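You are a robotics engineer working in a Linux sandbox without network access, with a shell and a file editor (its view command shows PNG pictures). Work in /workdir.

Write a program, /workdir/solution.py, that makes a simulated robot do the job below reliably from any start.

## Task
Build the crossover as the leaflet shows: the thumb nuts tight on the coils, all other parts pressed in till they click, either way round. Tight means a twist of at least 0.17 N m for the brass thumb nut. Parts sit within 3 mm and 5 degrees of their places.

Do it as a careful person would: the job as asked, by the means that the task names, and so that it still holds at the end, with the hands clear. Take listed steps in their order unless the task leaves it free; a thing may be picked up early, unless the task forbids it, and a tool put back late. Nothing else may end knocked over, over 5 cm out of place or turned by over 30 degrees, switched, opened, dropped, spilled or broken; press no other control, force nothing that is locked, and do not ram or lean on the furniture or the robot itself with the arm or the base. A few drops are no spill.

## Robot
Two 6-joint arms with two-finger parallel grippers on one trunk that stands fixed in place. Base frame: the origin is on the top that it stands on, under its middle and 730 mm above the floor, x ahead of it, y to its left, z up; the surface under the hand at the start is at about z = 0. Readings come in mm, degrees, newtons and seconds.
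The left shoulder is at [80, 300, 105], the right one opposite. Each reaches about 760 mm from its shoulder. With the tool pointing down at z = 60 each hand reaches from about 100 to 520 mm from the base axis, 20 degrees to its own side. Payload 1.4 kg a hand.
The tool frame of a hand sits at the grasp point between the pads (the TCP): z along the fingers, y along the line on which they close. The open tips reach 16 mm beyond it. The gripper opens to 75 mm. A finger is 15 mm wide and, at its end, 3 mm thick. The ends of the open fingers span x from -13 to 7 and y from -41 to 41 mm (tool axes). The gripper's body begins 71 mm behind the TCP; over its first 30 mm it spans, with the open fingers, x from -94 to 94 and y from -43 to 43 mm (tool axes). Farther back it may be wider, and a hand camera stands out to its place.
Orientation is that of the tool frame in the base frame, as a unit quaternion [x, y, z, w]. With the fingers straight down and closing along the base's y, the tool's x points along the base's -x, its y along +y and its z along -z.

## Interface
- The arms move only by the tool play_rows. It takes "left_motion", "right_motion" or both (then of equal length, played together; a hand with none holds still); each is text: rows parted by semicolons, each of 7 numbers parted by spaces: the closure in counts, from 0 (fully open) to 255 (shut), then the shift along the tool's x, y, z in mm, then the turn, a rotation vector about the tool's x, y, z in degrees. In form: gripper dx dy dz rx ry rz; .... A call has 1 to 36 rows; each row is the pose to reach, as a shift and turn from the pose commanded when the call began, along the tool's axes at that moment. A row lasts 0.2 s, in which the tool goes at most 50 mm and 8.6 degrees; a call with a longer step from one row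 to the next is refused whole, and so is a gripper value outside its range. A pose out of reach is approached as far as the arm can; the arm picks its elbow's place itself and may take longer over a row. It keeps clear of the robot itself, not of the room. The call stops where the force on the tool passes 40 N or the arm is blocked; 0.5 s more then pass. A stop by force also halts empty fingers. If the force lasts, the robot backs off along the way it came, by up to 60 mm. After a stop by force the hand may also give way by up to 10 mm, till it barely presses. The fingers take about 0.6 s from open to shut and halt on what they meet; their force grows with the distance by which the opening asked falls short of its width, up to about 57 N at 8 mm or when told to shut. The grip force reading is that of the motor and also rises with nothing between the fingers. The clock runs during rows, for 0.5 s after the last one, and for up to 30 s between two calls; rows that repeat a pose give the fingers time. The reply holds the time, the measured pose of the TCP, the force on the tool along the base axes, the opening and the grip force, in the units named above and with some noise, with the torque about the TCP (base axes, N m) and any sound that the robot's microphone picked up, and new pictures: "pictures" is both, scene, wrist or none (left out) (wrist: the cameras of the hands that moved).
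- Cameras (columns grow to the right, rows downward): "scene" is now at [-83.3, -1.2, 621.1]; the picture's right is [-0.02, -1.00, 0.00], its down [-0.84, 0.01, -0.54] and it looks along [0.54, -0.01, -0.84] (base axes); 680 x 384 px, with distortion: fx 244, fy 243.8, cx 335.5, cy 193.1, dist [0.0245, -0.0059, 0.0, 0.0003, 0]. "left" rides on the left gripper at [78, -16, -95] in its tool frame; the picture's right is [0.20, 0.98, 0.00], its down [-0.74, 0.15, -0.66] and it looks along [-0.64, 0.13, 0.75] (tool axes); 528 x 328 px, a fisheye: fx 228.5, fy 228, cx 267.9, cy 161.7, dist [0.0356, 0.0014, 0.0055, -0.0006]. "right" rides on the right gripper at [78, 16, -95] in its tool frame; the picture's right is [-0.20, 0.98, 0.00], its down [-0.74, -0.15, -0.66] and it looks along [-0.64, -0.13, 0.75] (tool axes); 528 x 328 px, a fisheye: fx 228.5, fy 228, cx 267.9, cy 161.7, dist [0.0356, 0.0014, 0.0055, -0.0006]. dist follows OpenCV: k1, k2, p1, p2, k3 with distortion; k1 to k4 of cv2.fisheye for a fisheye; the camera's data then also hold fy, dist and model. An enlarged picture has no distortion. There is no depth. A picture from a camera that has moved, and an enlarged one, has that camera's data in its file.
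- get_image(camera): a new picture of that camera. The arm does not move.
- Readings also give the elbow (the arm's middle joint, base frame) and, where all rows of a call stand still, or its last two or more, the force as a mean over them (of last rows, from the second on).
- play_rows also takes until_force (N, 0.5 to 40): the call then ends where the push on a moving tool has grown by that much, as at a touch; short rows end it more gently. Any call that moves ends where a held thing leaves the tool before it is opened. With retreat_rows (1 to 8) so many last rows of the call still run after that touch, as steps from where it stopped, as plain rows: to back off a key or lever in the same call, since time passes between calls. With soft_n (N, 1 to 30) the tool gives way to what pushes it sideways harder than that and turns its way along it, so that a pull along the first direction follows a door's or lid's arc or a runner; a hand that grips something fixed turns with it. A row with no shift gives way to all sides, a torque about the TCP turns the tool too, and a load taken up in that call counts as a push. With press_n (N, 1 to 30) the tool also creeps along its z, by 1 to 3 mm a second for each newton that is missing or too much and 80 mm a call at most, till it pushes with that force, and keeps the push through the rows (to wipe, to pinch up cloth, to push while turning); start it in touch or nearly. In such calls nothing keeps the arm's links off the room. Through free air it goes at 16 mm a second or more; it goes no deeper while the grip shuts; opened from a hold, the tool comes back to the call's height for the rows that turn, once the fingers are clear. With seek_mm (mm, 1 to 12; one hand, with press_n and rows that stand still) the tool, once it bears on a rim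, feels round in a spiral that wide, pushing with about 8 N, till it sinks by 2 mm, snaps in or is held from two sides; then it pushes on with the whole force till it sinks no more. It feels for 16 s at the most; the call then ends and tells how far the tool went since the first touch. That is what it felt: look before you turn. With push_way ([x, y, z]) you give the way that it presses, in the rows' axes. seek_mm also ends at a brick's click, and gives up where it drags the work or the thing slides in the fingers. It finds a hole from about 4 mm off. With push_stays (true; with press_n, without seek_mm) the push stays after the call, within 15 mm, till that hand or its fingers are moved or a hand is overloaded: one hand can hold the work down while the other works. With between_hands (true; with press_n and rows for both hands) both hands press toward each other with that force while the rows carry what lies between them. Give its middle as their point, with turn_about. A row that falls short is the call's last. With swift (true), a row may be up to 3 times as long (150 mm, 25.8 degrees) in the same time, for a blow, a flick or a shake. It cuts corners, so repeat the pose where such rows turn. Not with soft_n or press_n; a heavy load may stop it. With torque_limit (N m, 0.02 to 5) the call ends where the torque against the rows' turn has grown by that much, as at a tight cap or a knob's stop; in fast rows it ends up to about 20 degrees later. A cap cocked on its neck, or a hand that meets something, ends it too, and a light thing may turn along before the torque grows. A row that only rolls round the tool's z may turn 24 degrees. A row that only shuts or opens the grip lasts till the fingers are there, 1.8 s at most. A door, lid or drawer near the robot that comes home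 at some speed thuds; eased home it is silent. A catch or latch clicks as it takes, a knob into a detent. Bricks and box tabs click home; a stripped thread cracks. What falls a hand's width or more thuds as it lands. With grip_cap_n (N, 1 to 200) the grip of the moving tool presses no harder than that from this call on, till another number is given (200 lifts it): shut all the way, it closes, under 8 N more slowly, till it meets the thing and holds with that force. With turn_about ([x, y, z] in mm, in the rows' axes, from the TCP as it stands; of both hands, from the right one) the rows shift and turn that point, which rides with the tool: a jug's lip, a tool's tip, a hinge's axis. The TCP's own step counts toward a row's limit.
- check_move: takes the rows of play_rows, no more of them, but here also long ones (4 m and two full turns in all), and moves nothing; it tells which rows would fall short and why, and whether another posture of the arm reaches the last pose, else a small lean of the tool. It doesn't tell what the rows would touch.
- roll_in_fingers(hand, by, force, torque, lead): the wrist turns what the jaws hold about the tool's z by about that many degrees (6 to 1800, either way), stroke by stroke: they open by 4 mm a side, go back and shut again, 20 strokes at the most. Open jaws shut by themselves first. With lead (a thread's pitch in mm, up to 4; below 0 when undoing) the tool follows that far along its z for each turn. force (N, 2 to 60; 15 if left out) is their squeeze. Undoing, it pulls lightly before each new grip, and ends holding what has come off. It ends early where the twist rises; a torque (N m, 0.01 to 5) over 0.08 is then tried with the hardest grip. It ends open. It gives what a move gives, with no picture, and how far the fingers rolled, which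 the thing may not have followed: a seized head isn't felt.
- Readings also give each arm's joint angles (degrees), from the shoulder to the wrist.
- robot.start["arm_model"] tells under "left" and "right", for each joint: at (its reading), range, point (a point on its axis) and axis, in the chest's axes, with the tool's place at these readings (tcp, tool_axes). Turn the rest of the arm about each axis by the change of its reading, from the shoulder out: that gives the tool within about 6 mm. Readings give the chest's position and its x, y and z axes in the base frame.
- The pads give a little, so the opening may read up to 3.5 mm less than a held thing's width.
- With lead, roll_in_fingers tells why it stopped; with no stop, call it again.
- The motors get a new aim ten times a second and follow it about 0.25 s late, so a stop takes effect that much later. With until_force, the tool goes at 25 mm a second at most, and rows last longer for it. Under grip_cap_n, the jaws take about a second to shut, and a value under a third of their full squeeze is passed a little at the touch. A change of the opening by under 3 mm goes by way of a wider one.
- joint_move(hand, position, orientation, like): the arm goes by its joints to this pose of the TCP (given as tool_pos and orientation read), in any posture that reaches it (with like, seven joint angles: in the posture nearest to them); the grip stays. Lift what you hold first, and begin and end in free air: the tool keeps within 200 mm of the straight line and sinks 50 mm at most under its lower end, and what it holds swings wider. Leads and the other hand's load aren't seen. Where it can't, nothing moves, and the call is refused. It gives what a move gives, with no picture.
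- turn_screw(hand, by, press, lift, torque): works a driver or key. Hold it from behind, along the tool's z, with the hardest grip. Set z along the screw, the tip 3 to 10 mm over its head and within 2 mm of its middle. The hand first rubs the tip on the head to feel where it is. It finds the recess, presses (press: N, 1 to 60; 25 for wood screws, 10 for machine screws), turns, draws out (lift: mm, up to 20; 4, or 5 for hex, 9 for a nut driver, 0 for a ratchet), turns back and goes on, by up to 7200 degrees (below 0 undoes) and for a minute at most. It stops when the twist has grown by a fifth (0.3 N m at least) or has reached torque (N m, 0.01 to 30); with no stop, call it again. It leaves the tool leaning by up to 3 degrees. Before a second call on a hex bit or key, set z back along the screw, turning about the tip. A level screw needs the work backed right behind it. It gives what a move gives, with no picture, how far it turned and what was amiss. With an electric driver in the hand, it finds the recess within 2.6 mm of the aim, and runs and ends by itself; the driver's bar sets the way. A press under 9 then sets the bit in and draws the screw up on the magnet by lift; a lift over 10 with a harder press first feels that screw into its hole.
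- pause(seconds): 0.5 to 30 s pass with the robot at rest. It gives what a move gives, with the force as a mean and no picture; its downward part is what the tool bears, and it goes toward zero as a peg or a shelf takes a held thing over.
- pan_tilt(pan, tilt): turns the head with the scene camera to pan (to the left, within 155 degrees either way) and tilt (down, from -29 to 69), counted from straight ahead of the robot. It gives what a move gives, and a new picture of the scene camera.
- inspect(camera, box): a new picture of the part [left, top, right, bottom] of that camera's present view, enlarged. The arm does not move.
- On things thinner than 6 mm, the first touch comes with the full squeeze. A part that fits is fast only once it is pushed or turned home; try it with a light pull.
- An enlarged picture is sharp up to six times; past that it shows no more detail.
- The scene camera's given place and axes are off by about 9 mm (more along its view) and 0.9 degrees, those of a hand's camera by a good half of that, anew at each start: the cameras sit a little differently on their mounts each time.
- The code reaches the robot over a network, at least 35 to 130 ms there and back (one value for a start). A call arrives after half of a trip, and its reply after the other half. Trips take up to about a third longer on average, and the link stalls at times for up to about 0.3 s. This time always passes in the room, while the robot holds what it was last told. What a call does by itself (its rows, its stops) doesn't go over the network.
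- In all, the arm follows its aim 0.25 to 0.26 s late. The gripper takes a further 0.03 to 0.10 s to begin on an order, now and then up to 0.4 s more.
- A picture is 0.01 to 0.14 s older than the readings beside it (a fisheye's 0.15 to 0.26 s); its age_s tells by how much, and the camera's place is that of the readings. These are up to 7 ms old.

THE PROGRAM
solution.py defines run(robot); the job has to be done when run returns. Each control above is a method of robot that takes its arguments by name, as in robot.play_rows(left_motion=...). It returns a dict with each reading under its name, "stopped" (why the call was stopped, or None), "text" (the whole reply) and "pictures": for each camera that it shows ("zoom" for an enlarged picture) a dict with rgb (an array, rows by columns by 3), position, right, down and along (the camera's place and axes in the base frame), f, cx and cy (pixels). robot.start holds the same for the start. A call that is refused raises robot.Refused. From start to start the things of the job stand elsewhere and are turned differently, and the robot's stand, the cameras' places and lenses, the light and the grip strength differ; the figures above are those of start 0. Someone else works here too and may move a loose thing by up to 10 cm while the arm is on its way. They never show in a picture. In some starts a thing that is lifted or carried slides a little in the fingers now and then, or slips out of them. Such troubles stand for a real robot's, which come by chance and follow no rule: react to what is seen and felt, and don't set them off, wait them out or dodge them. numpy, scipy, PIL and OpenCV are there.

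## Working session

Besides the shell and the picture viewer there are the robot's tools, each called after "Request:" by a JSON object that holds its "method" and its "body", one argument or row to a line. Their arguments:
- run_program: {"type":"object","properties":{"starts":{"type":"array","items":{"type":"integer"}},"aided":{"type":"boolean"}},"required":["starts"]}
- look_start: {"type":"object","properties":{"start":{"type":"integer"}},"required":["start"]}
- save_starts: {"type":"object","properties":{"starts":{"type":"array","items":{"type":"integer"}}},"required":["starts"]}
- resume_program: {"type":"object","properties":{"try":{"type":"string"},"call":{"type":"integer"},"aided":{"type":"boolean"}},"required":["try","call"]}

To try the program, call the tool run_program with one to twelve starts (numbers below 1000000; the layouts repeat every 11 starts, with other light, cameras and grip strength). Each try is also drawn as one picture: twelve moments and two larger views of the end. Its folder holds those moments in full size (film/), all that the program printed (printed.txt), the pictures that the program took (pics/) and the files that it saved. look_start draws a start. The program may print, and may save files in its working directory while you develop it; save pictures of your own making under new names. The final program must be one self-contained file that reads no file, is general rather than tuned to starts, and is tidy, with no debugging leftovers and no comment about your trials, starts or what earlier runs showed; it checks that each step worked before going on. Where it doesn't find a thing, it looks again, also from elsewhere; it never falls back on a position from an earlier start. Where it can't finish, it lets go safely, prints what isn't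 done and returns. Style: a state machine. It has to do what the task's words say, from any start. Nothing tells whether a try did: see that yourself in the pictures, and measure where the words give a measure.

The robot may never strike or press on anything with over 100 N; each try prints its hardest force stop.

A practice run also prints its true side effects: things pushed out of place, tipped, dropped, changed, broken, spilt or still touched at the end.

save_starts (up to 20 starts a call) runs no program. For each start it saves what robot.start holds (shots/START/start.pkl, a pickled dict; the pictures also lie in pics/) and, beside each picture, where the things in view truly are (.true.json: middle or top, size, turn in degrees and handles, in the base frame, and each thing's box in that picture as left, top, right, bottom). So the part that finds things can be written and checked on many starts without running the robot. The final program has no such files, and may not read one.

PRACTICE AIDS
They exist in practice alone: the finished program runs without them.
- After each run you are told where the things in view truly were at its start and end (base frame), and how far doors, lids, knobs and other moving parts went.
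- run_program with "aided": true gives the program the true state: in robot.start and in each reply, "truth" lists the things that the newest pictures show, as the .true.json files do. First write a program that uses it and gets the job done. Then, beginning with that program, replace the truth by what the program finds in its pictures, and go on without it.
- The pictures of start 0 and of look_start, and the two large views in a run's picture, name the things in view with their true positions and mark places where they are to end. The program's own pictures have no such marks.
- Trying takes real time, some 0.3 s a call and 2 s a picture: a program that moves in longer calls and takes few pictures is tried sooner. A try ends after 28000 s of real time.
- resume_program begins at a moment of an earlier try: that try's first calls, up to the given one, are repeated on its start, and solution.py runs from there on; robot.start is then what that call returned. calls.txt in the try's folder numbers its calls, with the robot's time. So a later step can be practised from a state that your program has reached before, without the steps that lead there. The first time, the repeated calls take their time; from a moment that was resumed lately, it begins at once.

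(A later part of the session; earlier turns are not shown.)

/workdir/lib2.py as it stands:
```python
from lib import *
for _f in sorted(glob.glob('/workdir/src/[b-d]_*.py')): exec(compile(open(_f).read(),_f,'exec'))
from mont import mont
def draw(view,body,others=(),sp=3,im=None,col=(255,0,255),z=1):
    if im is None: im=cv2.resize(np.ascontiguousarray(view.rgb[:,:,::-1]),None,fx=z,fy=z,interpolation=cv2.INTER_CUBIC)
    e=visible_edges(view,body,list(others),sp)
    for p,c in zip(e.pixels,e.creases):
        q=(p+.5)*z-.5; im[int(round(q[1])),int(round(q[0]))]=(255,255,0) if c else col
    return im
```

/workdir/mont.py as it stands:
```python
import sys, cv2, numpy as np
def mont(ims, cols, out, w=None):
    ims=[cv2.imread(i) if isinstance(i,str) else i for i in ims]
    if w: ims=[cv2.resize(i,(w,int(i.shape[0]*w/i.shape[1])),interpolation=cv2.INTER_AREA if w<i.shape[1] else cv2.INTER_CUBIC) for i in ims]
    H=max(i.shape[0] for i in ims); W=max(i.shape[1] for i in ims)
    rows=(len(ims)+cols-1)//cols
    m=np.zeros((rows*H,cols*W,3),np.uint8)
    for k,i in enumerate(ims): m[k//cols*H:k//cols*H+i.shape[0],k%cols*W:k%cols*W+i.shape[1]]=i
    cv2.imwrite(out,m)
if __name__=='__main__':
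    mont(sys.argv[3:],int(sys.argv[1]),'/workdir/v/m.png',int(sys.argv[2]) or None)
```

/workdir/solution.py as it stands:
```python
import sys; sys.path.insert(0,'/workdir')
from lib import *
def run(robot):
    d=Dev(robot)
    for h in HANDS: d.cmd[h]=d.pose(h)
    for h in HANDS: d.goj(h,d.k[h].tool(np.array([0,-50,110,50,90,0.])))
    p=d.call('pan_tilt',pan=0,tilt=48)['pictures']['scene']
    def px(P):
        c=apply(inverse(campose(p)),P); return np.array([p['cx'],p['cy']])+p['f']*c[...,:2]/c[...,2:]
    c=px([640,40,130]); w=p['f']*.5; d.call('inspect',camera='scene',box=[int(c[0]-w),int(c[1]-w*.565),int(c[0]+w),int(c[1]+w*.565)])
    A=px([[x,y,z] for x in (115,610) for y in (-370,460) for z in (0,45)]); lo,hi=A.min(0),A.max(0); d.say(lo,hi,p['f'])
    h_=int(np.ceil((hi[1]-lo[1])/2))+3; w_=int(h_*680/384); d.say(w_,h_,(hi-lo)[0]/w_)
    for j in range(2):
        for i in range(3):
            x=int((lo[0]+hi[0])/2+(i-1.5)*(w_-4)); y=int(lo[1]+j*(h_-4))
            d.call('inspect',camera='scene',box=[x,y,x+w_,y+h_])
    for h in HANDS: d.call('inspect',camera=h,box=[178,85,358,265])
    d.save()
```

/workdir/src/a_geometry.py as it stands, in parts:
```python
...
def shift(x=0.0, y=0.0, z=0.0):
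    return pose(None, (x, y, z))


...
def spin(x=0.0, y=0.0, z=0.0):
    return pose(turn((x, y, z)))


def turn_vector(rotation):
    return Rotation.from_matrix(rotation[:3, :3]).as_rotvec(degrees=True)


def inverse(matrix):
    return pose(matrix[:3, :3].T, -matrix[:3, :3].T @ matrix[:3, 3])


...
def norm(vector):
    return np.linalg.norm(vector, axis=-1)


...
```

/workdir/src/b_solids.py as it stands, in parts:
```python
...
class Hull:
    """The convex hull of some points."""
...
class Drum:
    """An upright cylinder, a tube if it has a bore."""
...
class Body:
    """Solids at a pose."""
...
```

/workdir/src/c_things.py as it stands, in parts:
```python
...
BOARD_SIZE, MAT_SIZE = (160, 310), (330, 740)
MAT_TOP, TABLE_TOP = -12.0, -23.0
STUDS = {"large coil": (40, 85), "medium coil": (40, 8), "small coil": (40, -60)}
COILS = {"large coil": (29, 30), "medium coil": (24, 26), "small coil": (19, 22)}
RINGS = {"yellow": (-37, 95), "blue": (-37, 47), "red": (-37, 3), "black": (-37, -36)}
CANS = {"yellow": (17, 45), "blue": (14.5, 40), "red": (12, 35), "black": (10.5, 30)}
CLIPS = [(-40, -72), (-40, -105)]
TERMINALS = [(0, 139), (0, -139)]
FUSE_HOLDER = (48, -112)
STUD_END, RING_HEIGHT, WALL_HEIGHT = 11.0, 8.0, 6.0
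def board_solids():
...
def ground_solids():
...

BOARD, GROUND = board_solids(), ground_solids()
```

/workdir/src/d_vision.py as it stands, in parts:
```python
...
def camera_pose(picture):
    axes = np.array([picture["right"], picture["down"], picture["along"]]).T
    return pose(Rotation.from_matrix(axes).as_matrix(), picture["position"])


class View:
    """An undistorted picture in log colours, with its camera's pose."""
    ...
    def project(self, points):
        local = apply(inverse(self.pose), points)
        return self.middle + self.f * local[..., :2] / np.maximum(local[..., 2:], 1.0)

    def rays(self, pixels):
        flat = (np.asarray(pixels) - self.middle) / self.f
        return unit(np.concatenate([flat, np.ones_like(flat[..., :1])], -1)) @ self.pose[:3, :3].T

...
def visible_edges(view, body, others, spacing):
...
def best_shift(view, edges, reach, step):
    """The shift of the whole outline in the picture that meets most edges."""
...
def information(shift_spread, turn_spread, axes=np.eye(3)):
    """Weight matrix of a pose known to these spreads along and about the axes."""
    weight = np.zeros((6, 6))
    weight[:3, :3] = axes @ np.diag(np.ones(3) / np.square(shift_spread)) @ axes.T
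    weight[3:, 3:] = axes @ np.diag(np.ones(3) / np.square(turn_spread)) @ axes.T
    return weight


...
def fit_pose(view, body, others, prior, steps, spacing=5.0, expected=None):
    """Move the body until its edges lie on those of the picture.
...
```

View /workdir/v/m1.png

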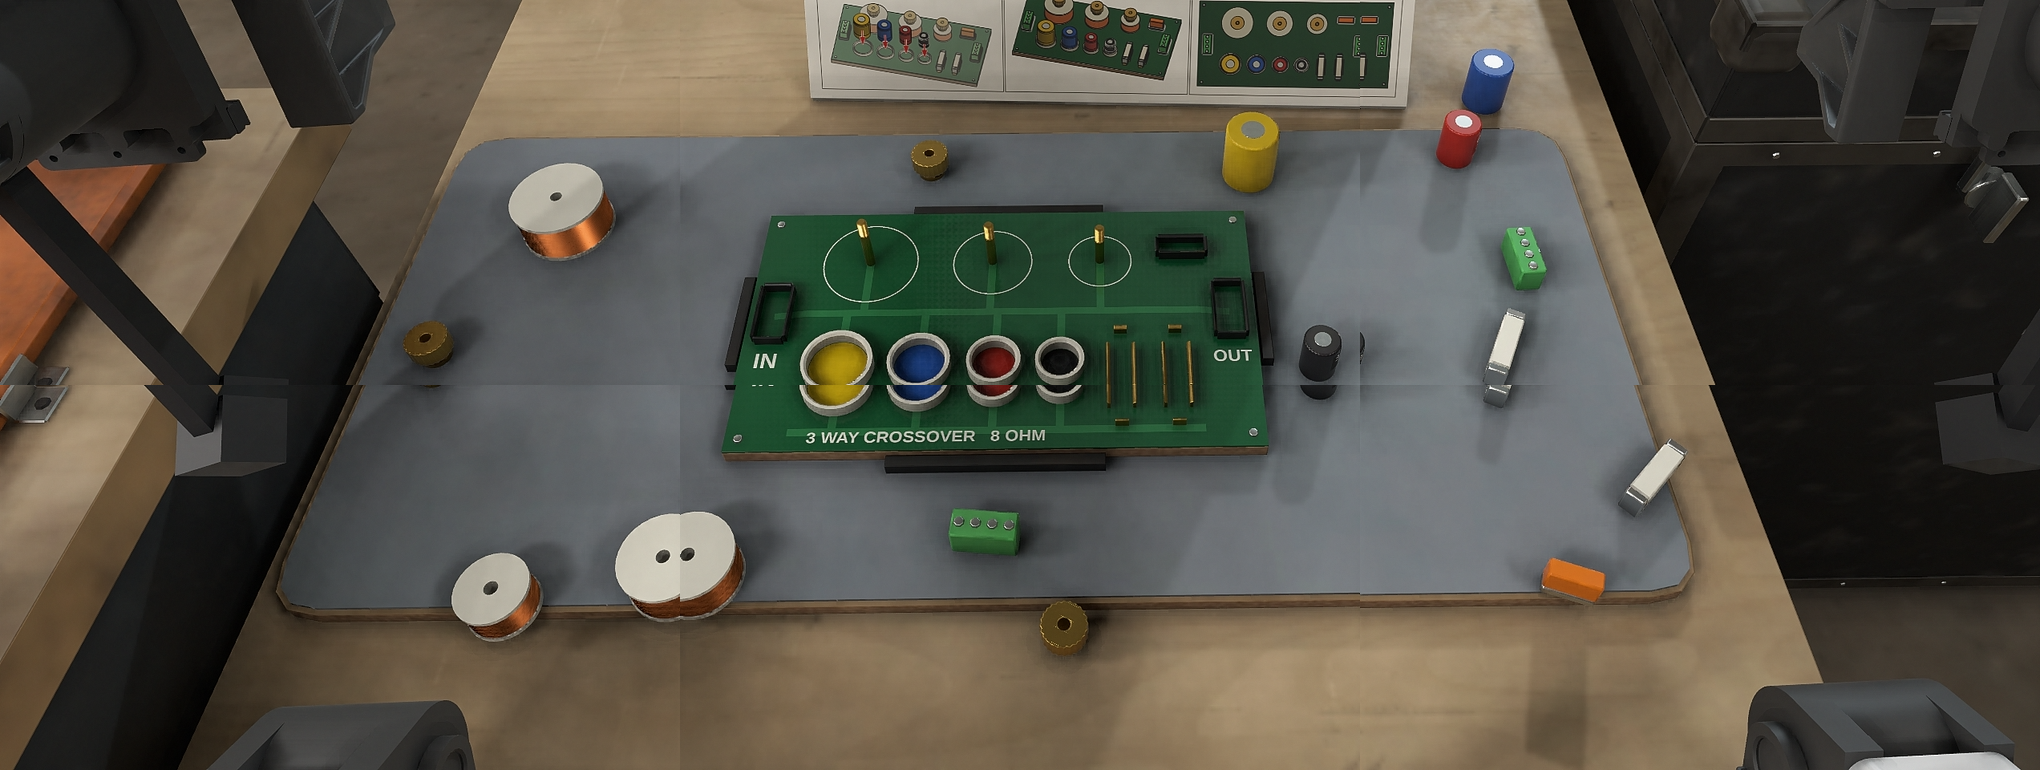

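View /workdir/v/m.png

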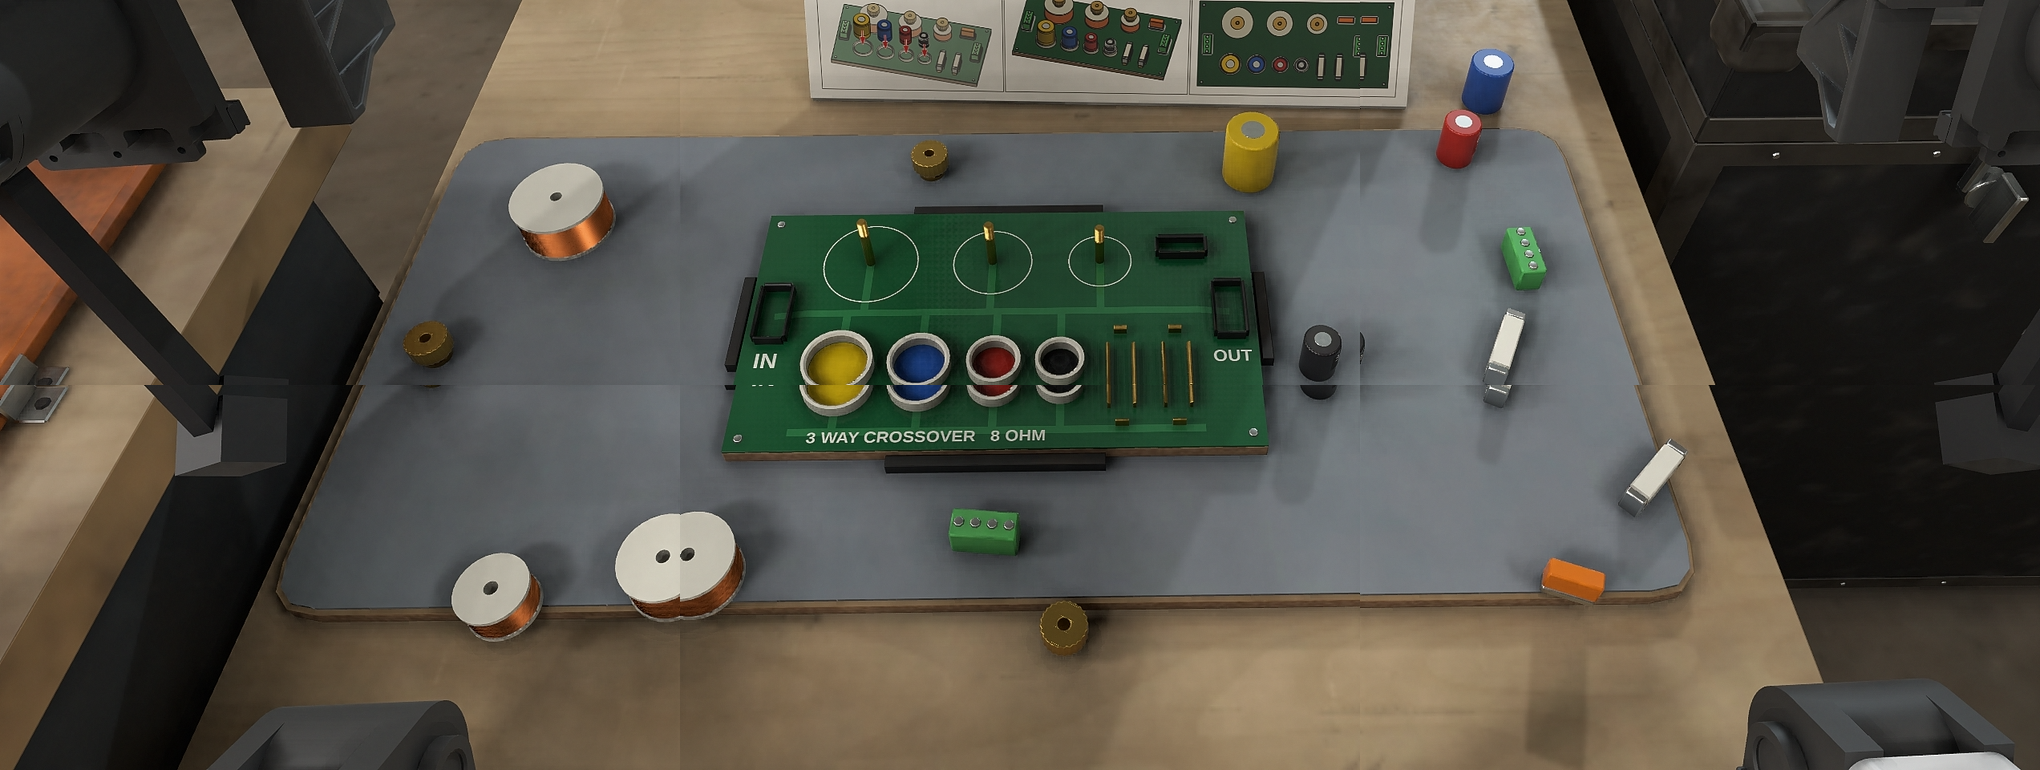

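```bash
cd /workdir && for k in 14 18 20; do ls runs/020_start$k/pics | grep png | tr '\n' ' '; echo; cat runs/020_start$k/log.txt; cat runs/020_start$k/calls.txt | cut -c1-150; done
```

```text
000_left.png 000_right.png 000_scene.png 004_scene.png 005_zoom.png 006_zoom.png 007_zoom.png 008_zoom.png 009_zoom.png 010_zoom.png 011_zoom.png 012_zoom.png 013_zoom.png 
[115.45 158.8 ] [512.73 321.78] 269.8
150 85 2.6485206265678065
1 2.8 s play_rows
2 5.4 s play_rows
3 6.6 s pan_tilt
4 6.7 s inspect
5 6.8 s inspect
6 7.0 s inspect
7 7.1 s inspect
8 7.3 s inspect
9 7.4 s inspect
10 7.5 s inspect
11 7.7 s inspect
12 7.8 s inspect
000_left.png 000_right.png 000_scene.png 004_scene.png 005_zoom.png 006_zoom.png 007_zoom.png 008_zoom.png 009_zoom.png 010_zoom.png 011_zoom.png 012_zoom.png 013_zoom.png 
[119.34 159.28] [509.91 319.74] 265.3
148 84 2.638974487785112
1 2.5 s play_rows
2 5.3 s play_rows
3 6.5 s pan_tilt
4 6.6 s inspect
5 6.8 s inspect
6 6.9 s inspect
7 7.0 s inspect
8 7.1 s inspect
9 7.3 s inspect
10 7.4 s inspect
11 7.5 s inspect
12 7.6 s inspect
000_left.png 000_right.png 000_scene.png 004_scene.png 005_zoom.png 006_zoom.png 007_zoom.png 008_zoom.png 009_zoom.png 010_zoom.png 011_zoom.png 012_zoom.png 013_zoom.png 
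[147.34 164.23] [486.43 303.49] 230.1
129 73 2.6286613646261836
1 2.5 s play_rows
2 5.1 s play_rows
3 6.3 s pan_tilt
4 6.4 s inspect
5 6.5 s inspect
6 6.7 s inspect
7 6.8 s inspect
8 6.9 s inspect
9 7.1 s inspect
10 7.2 s inspect
11 7.3 s inspect
12 7.5 s inspect
```

```bash
cd /workdir && for d in 006_start0 006_start10 006_start6 006_start7 007_start0 007_start6 007_start7; do echo $d $(ls runs/$d/pics | grep -c zoom.png) $(ls runs/$d | tr '\n' ' '); done; cat runs/007_start0/solution.py; cat runs/006_start0/solution.py; python mont.py 5 400 runs/006_start0/pics/*zoom.png
```

```text
006_start0 8 calls.txt film film.png log.txt part_0.png part_1.png part_2.png part_3.png part_4.png part_5.png part_6.png part_7.png pics printed.txt solution.py
006_start10 2 calls.txt film film.png log.pkl log.txt part_0.png part_1.png pics printed.txt solution.py
006_start6 0 film film.png log.txt pics printed.txt solution.py
006_start7 0 film film.png log.txt pics printed.txt solution.py
007_start0 4 calls.txt film film.png log.pkl log.txt part_0.png part_1.png part_2.png part_3.png pics printed.txt solution.py
007_start6 2 calls.txt film film.png log.pkl log.txt part_0.png part_1.png pics printed.txt solution.py
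007_start7 2 calls.txt film film.png log.pkl log.txt part_0.png part_1.png pics printed.txt solution.py
import sys; sys.path.insert(0,'/workdir')
from lib import *
def run(robot):
    d=Dev(robot); p0=robot.start['pictures']
    for h in HANDS: d.cmd[h]=d.pose(h)
    seen=set(); info=[]
    for t in robot.start['truth']:
        if 'board' in t['name']: continue
        key=(t['name'],t['tilt']>45)
        if t['tilt']<45 and ('capac' not in t['name'] or key in seen or 'centre' in t and robot.start['truth'][0]['centre'][0]!=439): continue
        seen.add(key)
        c=np.array(t['centre']); h='left' if c[1]>0 else 'right'; k=d.k[h]; best=None
        for yaw,pt in itertools.product(range(-180,180,15),(0,15,30)):
            P=pose(down(yaw,-pt),c)@shift(25,0,-70); m=min(k.margin(k.solve(P)),k.margin(k.solve(shift(0,0,15)@P)))
            sc=min(m,8)-pt*.1-0.05*abs(wrap(yaw-t['yaw']-30,180))
            if best is None or sc>best[0]: best=(sc,P)
        P=best[1]
        d.goj(h,shift(0,0,15)@P); d.goj(h,P)
        pic=dict(p0[h]); M=d.pose(h)@inverse(meas(robot.start,h))@campose(p0[h])
        pic.update(position=M[:3,3],right=M[:3,0],down=M[:3,1],along=M[:3,2])
        r=d.call('inspect',camera=h,box=fishbox(pic,c,58))
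        cv2.imwrite(f"part_{len(info)}.png",r['pictures']['zoom']['rgb'][:,:,::-1]); info.append(t); d.say(t)
        d.goj(h,shift(0,0,15)@P)
    d.save()
import sys; sys.path.insert(0,'/workdir')
from lib import *
def run(robot):
    d=Dev(robot); p0=robot.start['pictures']
    for h in HANDS: d.cmd[h]=d.pose(h)
    seen=set(); info=[]
    for t in robot.start['truth']:
        if 'board' in t['name']: continue
        key=(t['name'],t['tilt']>45)
        if t['tilt']<45 and (key in seen or 'centre' in t and robot.start['truth'][0]['centre'][0]!=439): continue
        seen.add(key)
        c=np.array(t['centre']); h='left' if c[1]>0 else 'right'; k=d.k[h]; best=None
        for yaw in range(-180,180,15):
            P=pose(down(yaw),[c[0],c[1],85])@shift(15,0,0); m=k.margin(k.solve(P))
            sc=min(m,8)-0.05*abs(wrap(yaw-t['yaw']-30,180))
            if best is None or sc>best[0]: best=(sc,P)
        P=best[1]
        d.goj(h,shift(0,0,15)@P); d.goj(h,P)
        pic=dict(p0[h]); M=d.pose(h)@inverse(meas(robot.start,h))@campose(p0[h])
        pic.update(position=M[:3,3],right=M[:3,0],down=M[:3,1],along=M[:3,2])
        r=d.call('inspect',camera=h,box=fishbox(pic,c,58))
        cv2.imwrite(f"part_{len(info)}.png",r['pictures']['zoom']['rgb'][:,:,::-1]); info.append(t); d.say(t)
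        d.goj(h,shift(0,0,15)@P)
    d.save()
```

View /workdir/v/m.png

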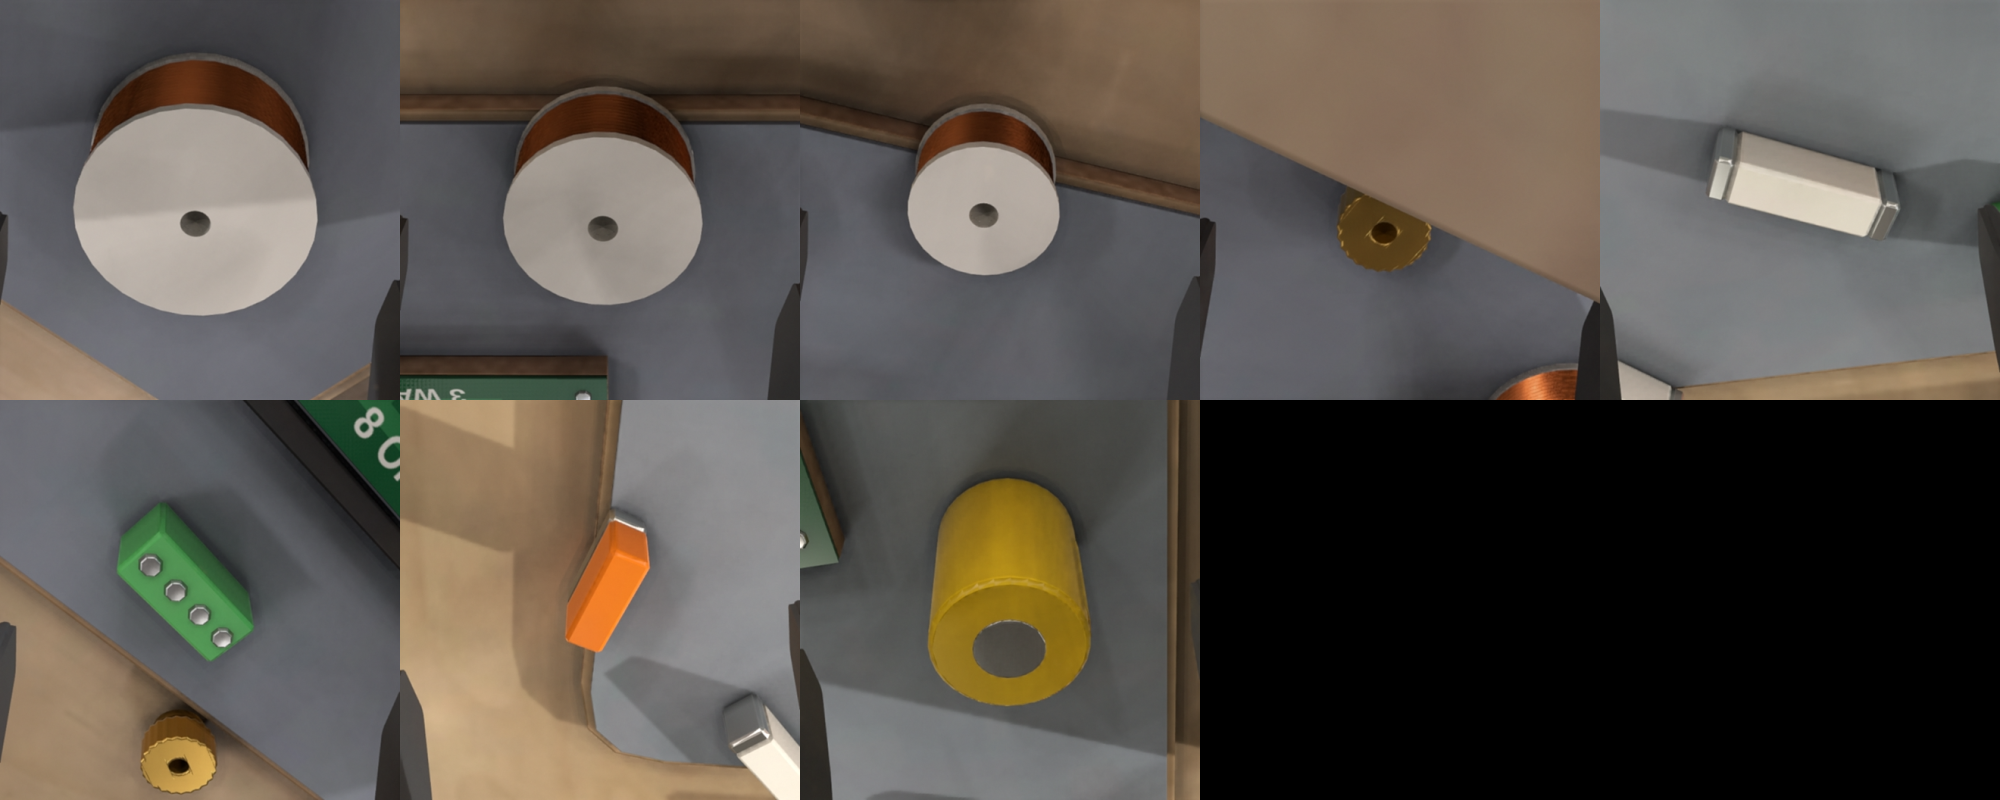

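```bash
cd /workdir && python mont.py 5 400 runs/007_start0/pics/*zoom.png runs/007_start6/pics/*zoom.png runs/007_start7/pics/*zoom.png runs/006_start10/pics/*zoom.png
```

```text
(no output)
```

View /workdir/v/m.png

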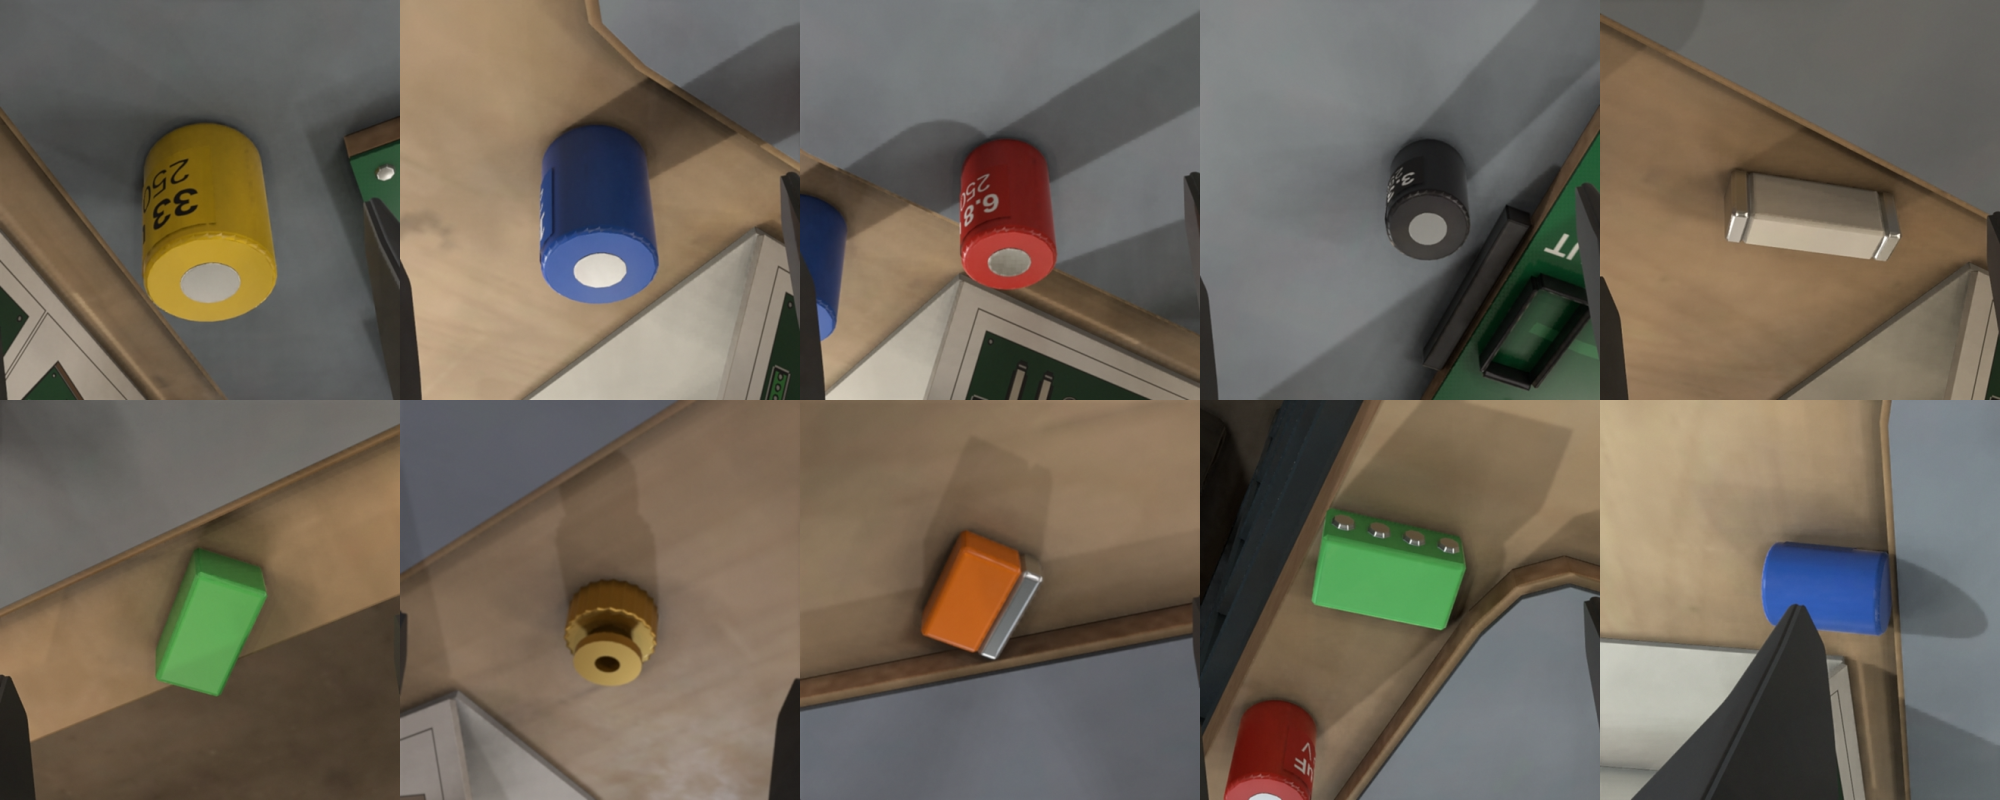

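```bash
cd /workdir && cat t.py t2.py; cat runs/005_start3/solution.py; cat runs/019_start0/solution.py; ls v
```

```text
from lib2 import *
st=pickle.load(open('shots/0/start.pkl','rb'))
for h in HANDS:
    k=Kinematics(st['arm_model'][h],pose(np.array(st['chest axes']).T,st['chest position']))
    print(k.base,k.lengths,k.wrist_in_tool,k.shoulder_out)
    for q in ([0,-50,110,50,90,0],[0,-40,100,50,90,0],[0,-60,120,50,90,0],[0,-30,110,60,90,0]):
        T,p,a=k.chain(np.array(q,float)); print(q,T[:3,3],T[:3,2],p[2],p[3])
# stiffness
L=pickle.load(open('runs/019_start22/log.pkl','rb')); h='right'
rows=[]
for n,kw,r,cmd,last in L[-26:]:
    if 'right_mean force' not in r: continue
    q=k.solve(meas(r,h)); T,p,a=k.chain(q); F=np.array(r['right_mean force']); M=np.array(r['right_moment'])
    tau=(np.cross(a,T[:3,3]-p)*F).sum(1)/1000+a@M; dq=q-k.solve(cmd[h]); rows.append((tau,dq)); print(tau,dq)
t,d=map(np.array,zip(*rows)); print((t*d).sum(0)/(d*d).sum(0)*57.3)
L=pickle.load(open('runs/019_start0/log.pkl','rb')); h='left'; rows=[]
k=Kinematics(st['arm_model'][h],pose(np.array(st['chest axes']).T,st['chest position']))
for S in ('019_start0','019_start11'):
  for n,kw,r,cmd,last in pickle.load(open(f'runs/{S}/log.pkl','rb'))[3:]:
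    if 'left_mean force' not in r: continue
    q=k.solve(meas(r,h)); T,p,a=k.chain(q); F=np.array(r['left_mean force']); M=np.array(r['left_moment'])
    tau=(np.cross(a,T[:3,3]-p)*F).sum(1)/1000+a@M; dq=q-k.solve(cmd[h]); rows.append((tau,dq))
t,d=map(np.array,zip(*rows)); print((t*d).sum(0)/(d*d).sum(0)*57.3,[np.corrcoef(t[:,i],d[:,i])[0,1].round(2) for i in range(6)])
for S in ('018_start0','018_start11','017_start0'):
  h='right'; k=Kinematics(st['arm_model'][h],pose(np.array(st['chest axes']).T,st['chest position']))
  for n,kw,r,cmd,last in pickle.load(open(f'runs/{S}/log.pkl','rb'))[3:]:
    if 'press_n' in kw and not r['stopped']:
      q=k.solve(meas(r,h)); T,p,a=k.chain(q); F=np.array(r['right_ft_force']); M=np.array(r['right_moment'])
      tau=(np.cross(a,T[:3,3]-p)*F).sum(1)/1000+a@M; dq=q-k.solve(cmd[h]); print(tau[4].round(2),dq[4].round(2),(tau[4]/dq[4]*57.3).round(1))
from lib2 import *
from scipy.optimize import least_squares
V=pickle.load(open('v/views2.pkl','rb')); B=shift(357,65,23)
for run in ('005_start3','005_start9'):
  s=pickle.load(open(f'/workdir/runs/{run}/log.pkl','rb'))[0][2]
  for h in HANDS:
    k=Kinematics(s['arm_model'][h],pose(np.array(s['chest axes']).T,s['chest position']))
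    A=[o for o in V if o[0]==run and o[1]==h]; Q=np.array([k.solve(meas(o[4],h)) for o in A]); dirn=np.sign(np.diff(Q,axis=0,prepend=Q[:1]))
    mount=inverse(meas(A[0][4],h))@camera_pose(A[0][2])
    ch=[k.chain(q) for q in Q]
    G=np.array([[np.cross((M@shift(-30,0,-90))[:3,3]-p[j],-Z)@ax[j]/300 for j in range(6)] for M,p,ax in ch])
    def res(x,use,show=False):
        x=x*use; R=[]
        for o,(M,p,ax),g,dn in zip(A,ch,G,dirn):
            dq=x[:6]+x[12:18]*g+x[18:24]*dn+x[30:36]*np.tanh(g*30); C=camera_pose(o[2]); 
            step=np.r_[np.radians(np.cross(ax,M[:3,3]-p)).T@dq,ax.T@dq]
            C=nudge(nudge(C@nudge(np.eye(4),x[6:12],np.zeros(3)),step,M[:3,3]),x[24:30],k.base)
            R.append(difference(o[3],C,M[:3,3]))
        R=np.array(R)
        if show: print('   rms',R.std(0),'max',np.abs(R).max(0))
        return np.r_[(R/[.7,.7,.7,.2,.2,.2]).ravel(),x/np.r_[[2]*6,[5]*3,[.5]*3,[2]*6,[.5]*6,[2]*3,[.5]*3,[.5]*6]]
    print(run,h,mount[:3,3])
    for name,idx in (('off+mount',range(12)),('+flex',range(18)),('+dir',range(24)),('+base',range(30)),('+gravlash',range(36))):
        use=np.zeros(36); use[list(idx)]=1
        x=least_squares(res,np.zeros(36),args=(use,),loss='soft_l1',max_nfev=12).x*use; print(' ',name,end=''); res(x,use,1)
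    print(x.reshape(6,6))
import sys; sys.path.insert(0,'/workdir')
from lib import *
def run(robot):
    d=Dev(robot); rng=np.random.default_rng(int(robot.start['pictures']['scene']['f']))
    for h,sg in (('left',1),('right',-1)):
        k=d.k[h]; n=0
        while n<22:
            P=pose(down(rng.uniform(-150,150),rng.uniform(-15,15)*(n%2),rng.uniform(-15,15)*(n%2)),[rng.uniform(280,440),rng.uniform(0,220) if sg>0 else rng.uniform(-100,80),rng.uniform(105,135)])
            q=k.solve(P)
            if k.margin(q)<4.5: continue
            c=P@shift(78,0,-95)@spin(0,-40,0); hit=c[:3,3]+c[:3,2]*(20-c[2,3])/c[2,2]
            hit=(hit+c[:3,3])/2
            if not(270<hit[0]<440 and -90<hit[1]<220): continue
            n+=1
            d.goj(h,P); d.st(h)
            d.call('inspect',camera=h,box=[135,0,400,200])
        d.goj(h,pose(down(0),[330,300*sg,130]))
    d.save()
import sys; sys.path.insert(0,'/workdir')
from exp import *
def cnt(w): return int(np.clip(255-w/75*255,0,255))
def run(robot):
    d=Exp(robot); t0=time.time(); S=int(os.getcwd().split('start')[-1]); rng=np.random.default_rng(S)
    for h in HANDS: d.cmd[h]=pose(DOWN,d.pose(h)[:3,3]) if 0 else d.pose(h)
    def q(h): return np.array(d.r[h+'_joint angles'])[[0,1,3,4,5,6]]
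    def qm(h): return d.k[h].solve(d.pose(h))
    def jm(h,P):
        d.call('joint_move',hand=h,position=list(P[:3,3]),orientation=list(Rotation.from_matrix(P[:3,:3]).as_quat())); d.cmd[h]=P
    def job(h,name,at,R,gz,goal,R2,half,w,off,rim=6,ty=None):
        d.say('=====',name,off); d.grip[h]=cnt(min(75,w+28))
        d.goj(h,pose(R,[*at,85])); d.line(h,pose(R,[*at,gz]))
        d.g(h,255); d.line(h,pose(R,[*at,85])); d.st(h,'up')
        d.goj(h,pose(R2,[*goal,max(80,gz+rim+20)])); t=d.truth(name,[*goal,60],h)
        if ty is not None: d.line(h,pose(turn([0,0,wrap(ty-t['yaw'],180)])@d.cmd[h][:3,:3],d.cmd[h][:3,3]))
        d.servo(h,name,[goal[0]+off[0],goal[1]+off[1],23+half+rim+6],3); t=d.truth(name,[*goal,60],h)
    try:
      if S in (0,11):
        h='left'; k=d.k[h]; P=pose(down(-100),[350,70,85]); d.goj(h,P); jm(h,P); q0=k.solve(P)
        steps=np.array([.15,.15,.15,.3,.3,.4]); seq=[0,1,2,3,4,5,6,5,4,3,2,1,0,-1,-2,-3,-4,-3,-2,-1,0,1,2,3,4]
        for i in seq:
            d.play(h,[k.tool(q0+steps*i)]*2); d.call('inspect',camera=h,box=[148,42,388,282]); d.say(i,qm(h)-q0)
      if S==22:
        h='right'; k=d.k[h]
        for mode in ['none','dither2','dither1','slow']*5:
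            P=pose(down(rng.uniform(0,90)),[rng.uniform(300,380),rng.uniform(-100,0),95]); A=pose(down(rng.uniform(0,90)),P[:3,3]+[*rng.uniform(-40,20,2),rng.uniform(0,15)])
            if mode=='none' and len(d.log)<3: d.goj(h,A); jm(h,A)
            d.goj(h,A); q0=k.solve(P); qa=k.solve(A); n=int(abs(q0-qa).max()/7)+2
            rows=[qa+(q0-qa)*(i+1)/n for i in range(n)]; amp=np.array([.6,.6,.6,1,1,1])
            if mode=='dither2': rows+=[q0+amp*a for a in (1,1,-.7,-.7,.45,.45,-.25,-.25,0)]
            if mode=='dither1': rows+=[q0+amp*a for a in (1.2,-1,.8,-.6,.45,-.3,.15,0)]
            if mode=='slow': rows=[qa+(q0-qa)*(1-(1-(i+1)/(n+4))**3) for i in range(n+4)] if abs(q0-qa).max()/(n+4)*3<8 else rows+[q0]*3
            d.play(h,[k.tool(x) for x in rows]); d.say(mode,qm(h)-q0,d.pose(h)[:3,3]-P[:3,3],np.sign(q0-qa))
        d.grip[h]=255; P=pose(down(40),[250,-150,60]); d.goj(h,P); jm(h,P)
        for z in (40,30,27,24,21,18,12,6,0,-6,6,18,30):
            d.line(h,pose(down(40),[250,-150,z])); r=d.play(h,[d.cmd[h]]*3); d.say(z,d.pose(h)[:3,3],qm(h)-k.solve(d.cmd[h]),r['right_mean force'],r['right_moment'])
      if S==6:
        t=[t for t in robot.start['truth'] if 'resistor' in t['name'] and t['tilt']>170][0]; h='right'; k=d.k[h]; at=t['centre'][:2]
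        best=max([(min(k.margin(k.solve(pose(down(t['yaw']+a,p),[*at,z]))) for z in (20,85))-abs(p)*.3,a,p) for a in (0,90,180,270) for p in (-30,-20,20,30)]); d.say(best)
        _,a,p=best; w=12 if a%180 else 48
        job(h,'resistor',at,down(t['yaw']+a,p),24,(317,-40),down(0 if a%180 else 90,p),8.5,w,(-0.5,-0.5),ty=90)
        r=d.play(h,[d.cmd[h]]*10,press_n=22,seek_mm=4,push_way=list(d.cmd[h][:3,:3].T@-Z)); d.st(h,'seek'); d.txt(r); d.truth('resistor',[317,-40,40],h)
      if S==33:
        h='left'
        job(h,'medium',(209,220),down(-40),33,(397,73),down(-40),13,48,(0,0),rim=37)
        r=d.play(h,[d.cmd[h]]*10,press_n=8,seek_mm=4); d.st(h,'seek'); d.g(h,cnt(60)); d.line(h,shift(0,0,45)@d.cmd[h]); jm(h,pose(down(-40),d.pose(h)[:3,3]))
        job(h,'nut',(484,120),down(-110),36,(397,73),down(-40),9.5,25,(0,0),rim=37)
        d.line(h,shift(0,0,-14)@d.cmd[h],step=4); d.st(h,'on'); t=d.truth('nut',[397,73,60],h)
        if t['centre'][2]>66:
            r=d.play(h,[d.cmd[h]]*10,press_n=6,seek_mm=4); d.st(h,'seek'); d.txt(r)
        c=d.pose(h)[:3,3].copy(); d.line(h,pose(down(-40),c))
        def roll(a,b,step=8,**kw):
            n=int(np.ceil(abs(b-a)/step))
            return d.play(h,[pose(down(a+(b-a)*(i+1)/n),c) for i in range(n)],**kw)
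        yaw=-40; total=0
        for i in range(14):
            r=roll(yaw,-145,15 if i<9 else 8,torque_limit=0.15); d.st(h,'turn'); d.say(r['left_moment'],time.time()-t0)
            if r['stopped']:
                t=d.truth('nut',[397,73,50],h); break
            c[2]-=(yaw+145)/360
            d.grip[h]=cnt(33); d.play(h,[pose(down(-145),c)]*2)
            roll(-145,75,22.5); yaw=75
            d.g(h,cnt(21),2)
        d.g(h,cnt(33),2); y0=turn_vector(d.pose(h)[:3,:3]@DOWN)[2]; d.line(h,pose(down(y0),c)); roll(y0,40,22); d.g(h,255,3)
        for i in range(1,24):
            P=pose(down(40-3*i),c); r=d.play(h,[P]*3); d.say(i*3,turn_vector(d.pose(h)[:3,:3]@DOWN)[2].round(1),r['left_moment'],r.get('heard'),r['stopped'])
            if i%3==0: d.truth('nut',[397,73,50],h)
            if r['stopped']: break
    finally: d.save()
boardP.pkl
fingerP.pkl
fingerP2.pkl
m.png
m1.png
views.pkl
views2.pkl
```

```bash
cd /workdir && python - <<'E'
s=open('src/c_things.py').read()
s=s.replace('''BOARD, GROUND = board_solids(), ground_solids()
''','''def leaflet_solids():
    """A slanted card with its props. Its frame lies in the middle of its foot."""
    return [Hull("white", [(x, y, z) for y in (-210, 210) for x, z in ((0, 0), (0, 4), (135, 266), (135, 0))])]


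def coil_solids(radius, height):
    top = height / 2
    return [Drum("white", radius, top - 1.5, top, bore=3.5), Drum("white", radius, -top, 1.5 - top, bore=3.5),
            Drum("copper", radius - 1.3, 1.5 - top, top - 1.5, bore=4), Drum("black", 4, 2 - top, top - 2)]


def nut_solids():
    return [Drum("brass", 12.2, -0.5, 9.3, bore=3.2), Drum("brass", 6, -6.5, -0.5),
            Drum("brass", 9, -9.5, -6.5, bore=3.2), Drum("black", 3.2, -8, 8)]


def can_solids(colour, radius, height):
    top = height / 2
    return [Drum(colour, radius, 0.9 - top, top - 0.9), Drum(colour, radius - 0.9, -top, top - 0.1),
            Drum("steel", 0.45 * radius, top - 0.1, top)]


def resistor_solids():
    return [box("white", (39, 11.6), -8.3, 8.3, bevel=0.8),
            *(box("steel", (4.5, 12), -8.5, 8.5, (x, 0), 0.8) for x in (-21.75, 21.75))]


def terminal_solids():
    return [box("green", (36, 16), -10, 8.8, bevel=0.8),
            *(Drum("steel", 2.7, 8.8, 10, (x, 0)) for x in (-12.9, -4.3, 4.3, 12.9))]


def fuse_solids():
    return [box("orange", (28, 10), -6, 11, bevel=0.8), box("steel", (28, 10), -11, -6, bevel=0.8)]


@dataclass(eq=False)
class Kind:
    """A kind of part. colour is the material by which it is spotted."""
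    name: str
    colour: str
    size: tuple
    solids: list
    reversible: bool = False

    def __post_init__(self):
        self.round = self.size[0] == self.size[1]
        self.spins = np.array([spin(z=angle) for angle in range(0, 360, 15 if self.round else 180)])
        self.symmetries = np.concatenate([self.spins, self.spins @ spin(x=180)][:1 + self.reversible])
        self.points = np.vstack([solid.points for solid in self.solids])
        self.bound = norm(self.points).max()

    def rests(self, step):
        """The orientations in which it can lie on level ground."""
        bases = [(np.eye(4), True), (spin(x=90), False)]
        bases += [] if self.reversible else [(spin(x=180), True)]
        bases += [] if self.round else [(spin(y=90), False)]
        for base, axis_up in bases:
            period = step if axis_up and self.round else 180 if axis_up or self.reversible else 360
            for angle in range(0, period, step):
                yield spin(z=angle) @ base

    def below(self, orientation):
        """How far it reaches below its middle."""
        return -(self.points @ orientation[2, :3]).min()


@dataclass(eq=False)
class Place:
    """Where a part is to end, and how far it slides in to get there."""
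    kind: Kind
    at: tuple
    floor: float
    depth: float
    fixing: str
    heading: float = 0.0

    @property
    def pose(self):
        return shift(*self.at, self.floor + self.kind.size[2] / 2) @ spin(z=self.heading)


def kit_places():
    """The places in the leaflet's order."""
    nut = Kind("thumb nut", "brass", (25, 25, 19), nut_solids())
    resistor = Kind("resistor", "white", (48, 12, 17), resistor_solids(), reversible=True)
    terminal = Kind("terminal block", "green", (36, 16, 20), terminal_solids())
    fuse = Kind("fuse", "orange", (28, 10, 22), fuse_solids())
    places = [Place(Kind(name, "copper", (2 * radius, 2 * radius, height), coil_solids(radius, height), True),
                    STUDS[name], 0, height + STUD_END, "loose") for name, (radius, height) in COILS.items()]
    places += [Place(nut, STUDS[name], height, STUD_END, "thread") for name, (_, height) in COILS.items()]
    places += [Place(resistor, at, 0, WALL_HEIGHT, "click") for at in CLIPS]
    places += [Place(terminal, at, 0, WALL_HEIGHT, "click") for at in TERMINALS]
    places += [Place(fuse, FUSE_HOLDER, 0, WALL_HEIGHT, "click", 90)]
    for colour, (radius, height) in reversed(CANS.items()):
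        can = Kind(f"{colour} capacitor", colour, (2 * radius, 2 * radius, height), can_solids(colour, radius, height))
        places.append(Place(can, RINGS[colour], 0, RING_HEIGHT, "click"))
    return places


def ground_level(point):
    """Height of the board, the mat or the table under a point."""
    for size, level in ((BOARD_SIZE, 0.0), (MAT_SIZE, MAT_TOP)):
        if (np.abs(point[:2]) < np.array(size) / 2).all():
            return level
    return TABLE_TOP


BOARD, GROUND, LEAFLET, PLACES = board_solids(), ground_solids(), leaflet_solids(), kit_places()
KINDS = list(dict.fromkeys(place.kind for place in PLACES))
''')
open('src/c_things.py','w').write(s)
E
cat > tm.py <<'E'
from lib2 import *
def mosaic(tiles):
    f=np.mean([t['f'] for t in tiles])
    corners=np.array([[(np.array(c)-[t['cx'],t['cy']])*f/t['f'] for c in ((0,0),np.array(t['rgb'].shape[1::-1])-1)] for t in tiles])
    low,high=corners[:,0].min(0),corners[:,1].max(0); size=tuple(np.floor(high-low).astype(int))
    total=np.zeros((size[1],size[0],4),np.float32)
    for t,(c,_) in zip(tiles,corners):
        h,w=t['rgb'].shape[:2]; wgt=np.minimum.outer(np.minimum(np.arange(h),np.arange(h)[::-1]),np.minimum(np.arange(w),np.arange(w)[::-1])).clip(0,12)[...,None]**2
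        A=np.c_[np.eye(2)*f/t['f'],c-low]
        total+=cv2.warpAffine((np.dstack([t['rgb'],np.ones((h,w))])*wgt).astype(np.float32),A,size)
    return dict(tiles[0],rgb=(total[...,:3]/np.maximum(total[...,3:],1e-6)).astype(np.uint8),f=f,cx=-low[0],cy=-low[1])
if __name__=='__main__':
  out={}
  for K in range(11,22):
    L=pickle.load(open(f'runs/020_start{K}/log.pkl','rb'))
    tiles=[e[2]['pictures']['zoom'] for e in L[5:11]]
    m=mosaic(tiles); v=View(m,shift(-357,-65,-23)@camera_pose(m)); t0=time.time()
    b=Body(BOARD+GROUND[:2]+GROUND[3:],np.eye(4)); oth=[Body(GROUND[2:3],np.eye(4))]
    e=visible_edges(v,Body(BOARD,np.eye(4)),[Body(GROUND,np.eye(4))],12); s=best_shift(v,e,60,3)
    c=v.project(np.zeros(3)); r=v.rays(c+s); p=v.eye+r*(-v.eye[2]/r[2])
    f=fit_pose(v,Body(b.solids,shift(*p)),oth,information(20,1.5),(3,2,1),9)
    v.pose=inverse(f.pose)@v.pose
    print(K,m['rgb'].shape,round(m['f']),s,round(f.support,2),f.pose[:3,3],turn_vector(f.pose),round(time.time()-t0,2))
    out[K]=dict(pic=m,pose=v.pose,truth=L[3][2]['truth'],leaf=L[4][2]['pictures']['zoom'],wide=L[3][2]['pictures']['scene'],G=inverse(f.pose)@shift(-357,-65,-23))
    cv2.imwrite(f'v/mos{K}.png',draw(v,b,oth,6))
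  pickle.dump(out,open('v/mos.pkl','wb'))
E
python tm.py && python mont.py 2 1000 v/mos1[2-7].png
```

```text
11 (750, 1992, 3) 1220 [-3 12] 0.88 [-1.63  2.71 -9.31] [0.03 0.23 0.77] 0.87
12 (748, 1988, 3) 1224 [-9  0] 0.85 [ 3.2   5.29 -5.29] [ 0.23 -0.57  1.14] 0.7
13 (747, 1987, 3) 1208 [0 0] 0.76 [ 3.3   1.02 -5.22] [-1.09 -0.39  0.34] 0.62
14 (750, 1989, 3) 1224 [6 9] 0.85 [-7.12 -4.4   0.1 ] [ 0.45  0.2  -0.23] 0.59
15 (752, 1995, 3) 1233 [-3  0] 0.72 [ 1.69  1.37 -2.44] [-0.35 -0.13 -0.11] 0.66
16 (748, 1983, 3) 1213 [6 0] 0.86 [ 2.85 -2.22 -6.33] [-0.16  0.08 -0.09] 0.68
17 (750, 1989, 3) 1221 [21 -6] 0.85 [  6.77 -12.18  -5.13] [-0.63 -0.19  0.51] 0.65
18 (749, 1987, 3) 1218 [-39   3] 0.79 [-5.95 21.84  6.77] [1.24 0.15 0.16] 0.65
19 (752, 1996, 3) 1224 [-3 18] 0.81 [-10.93   1.12  -4.4 ] [ 0.11  0.78 -0.16] 0.63
20 (747, 1985, 3) 1216 [ -3 -18] 0.88 [9.41 1.45 4.28] [-0.1  -0.6   0.28] 0.69
21 (746, 1985, 3) 1213 [  6 -12] 0.87 [ 4.44 -3.49  4.52] [-0.6  -0.67  0.01] 0.62
```

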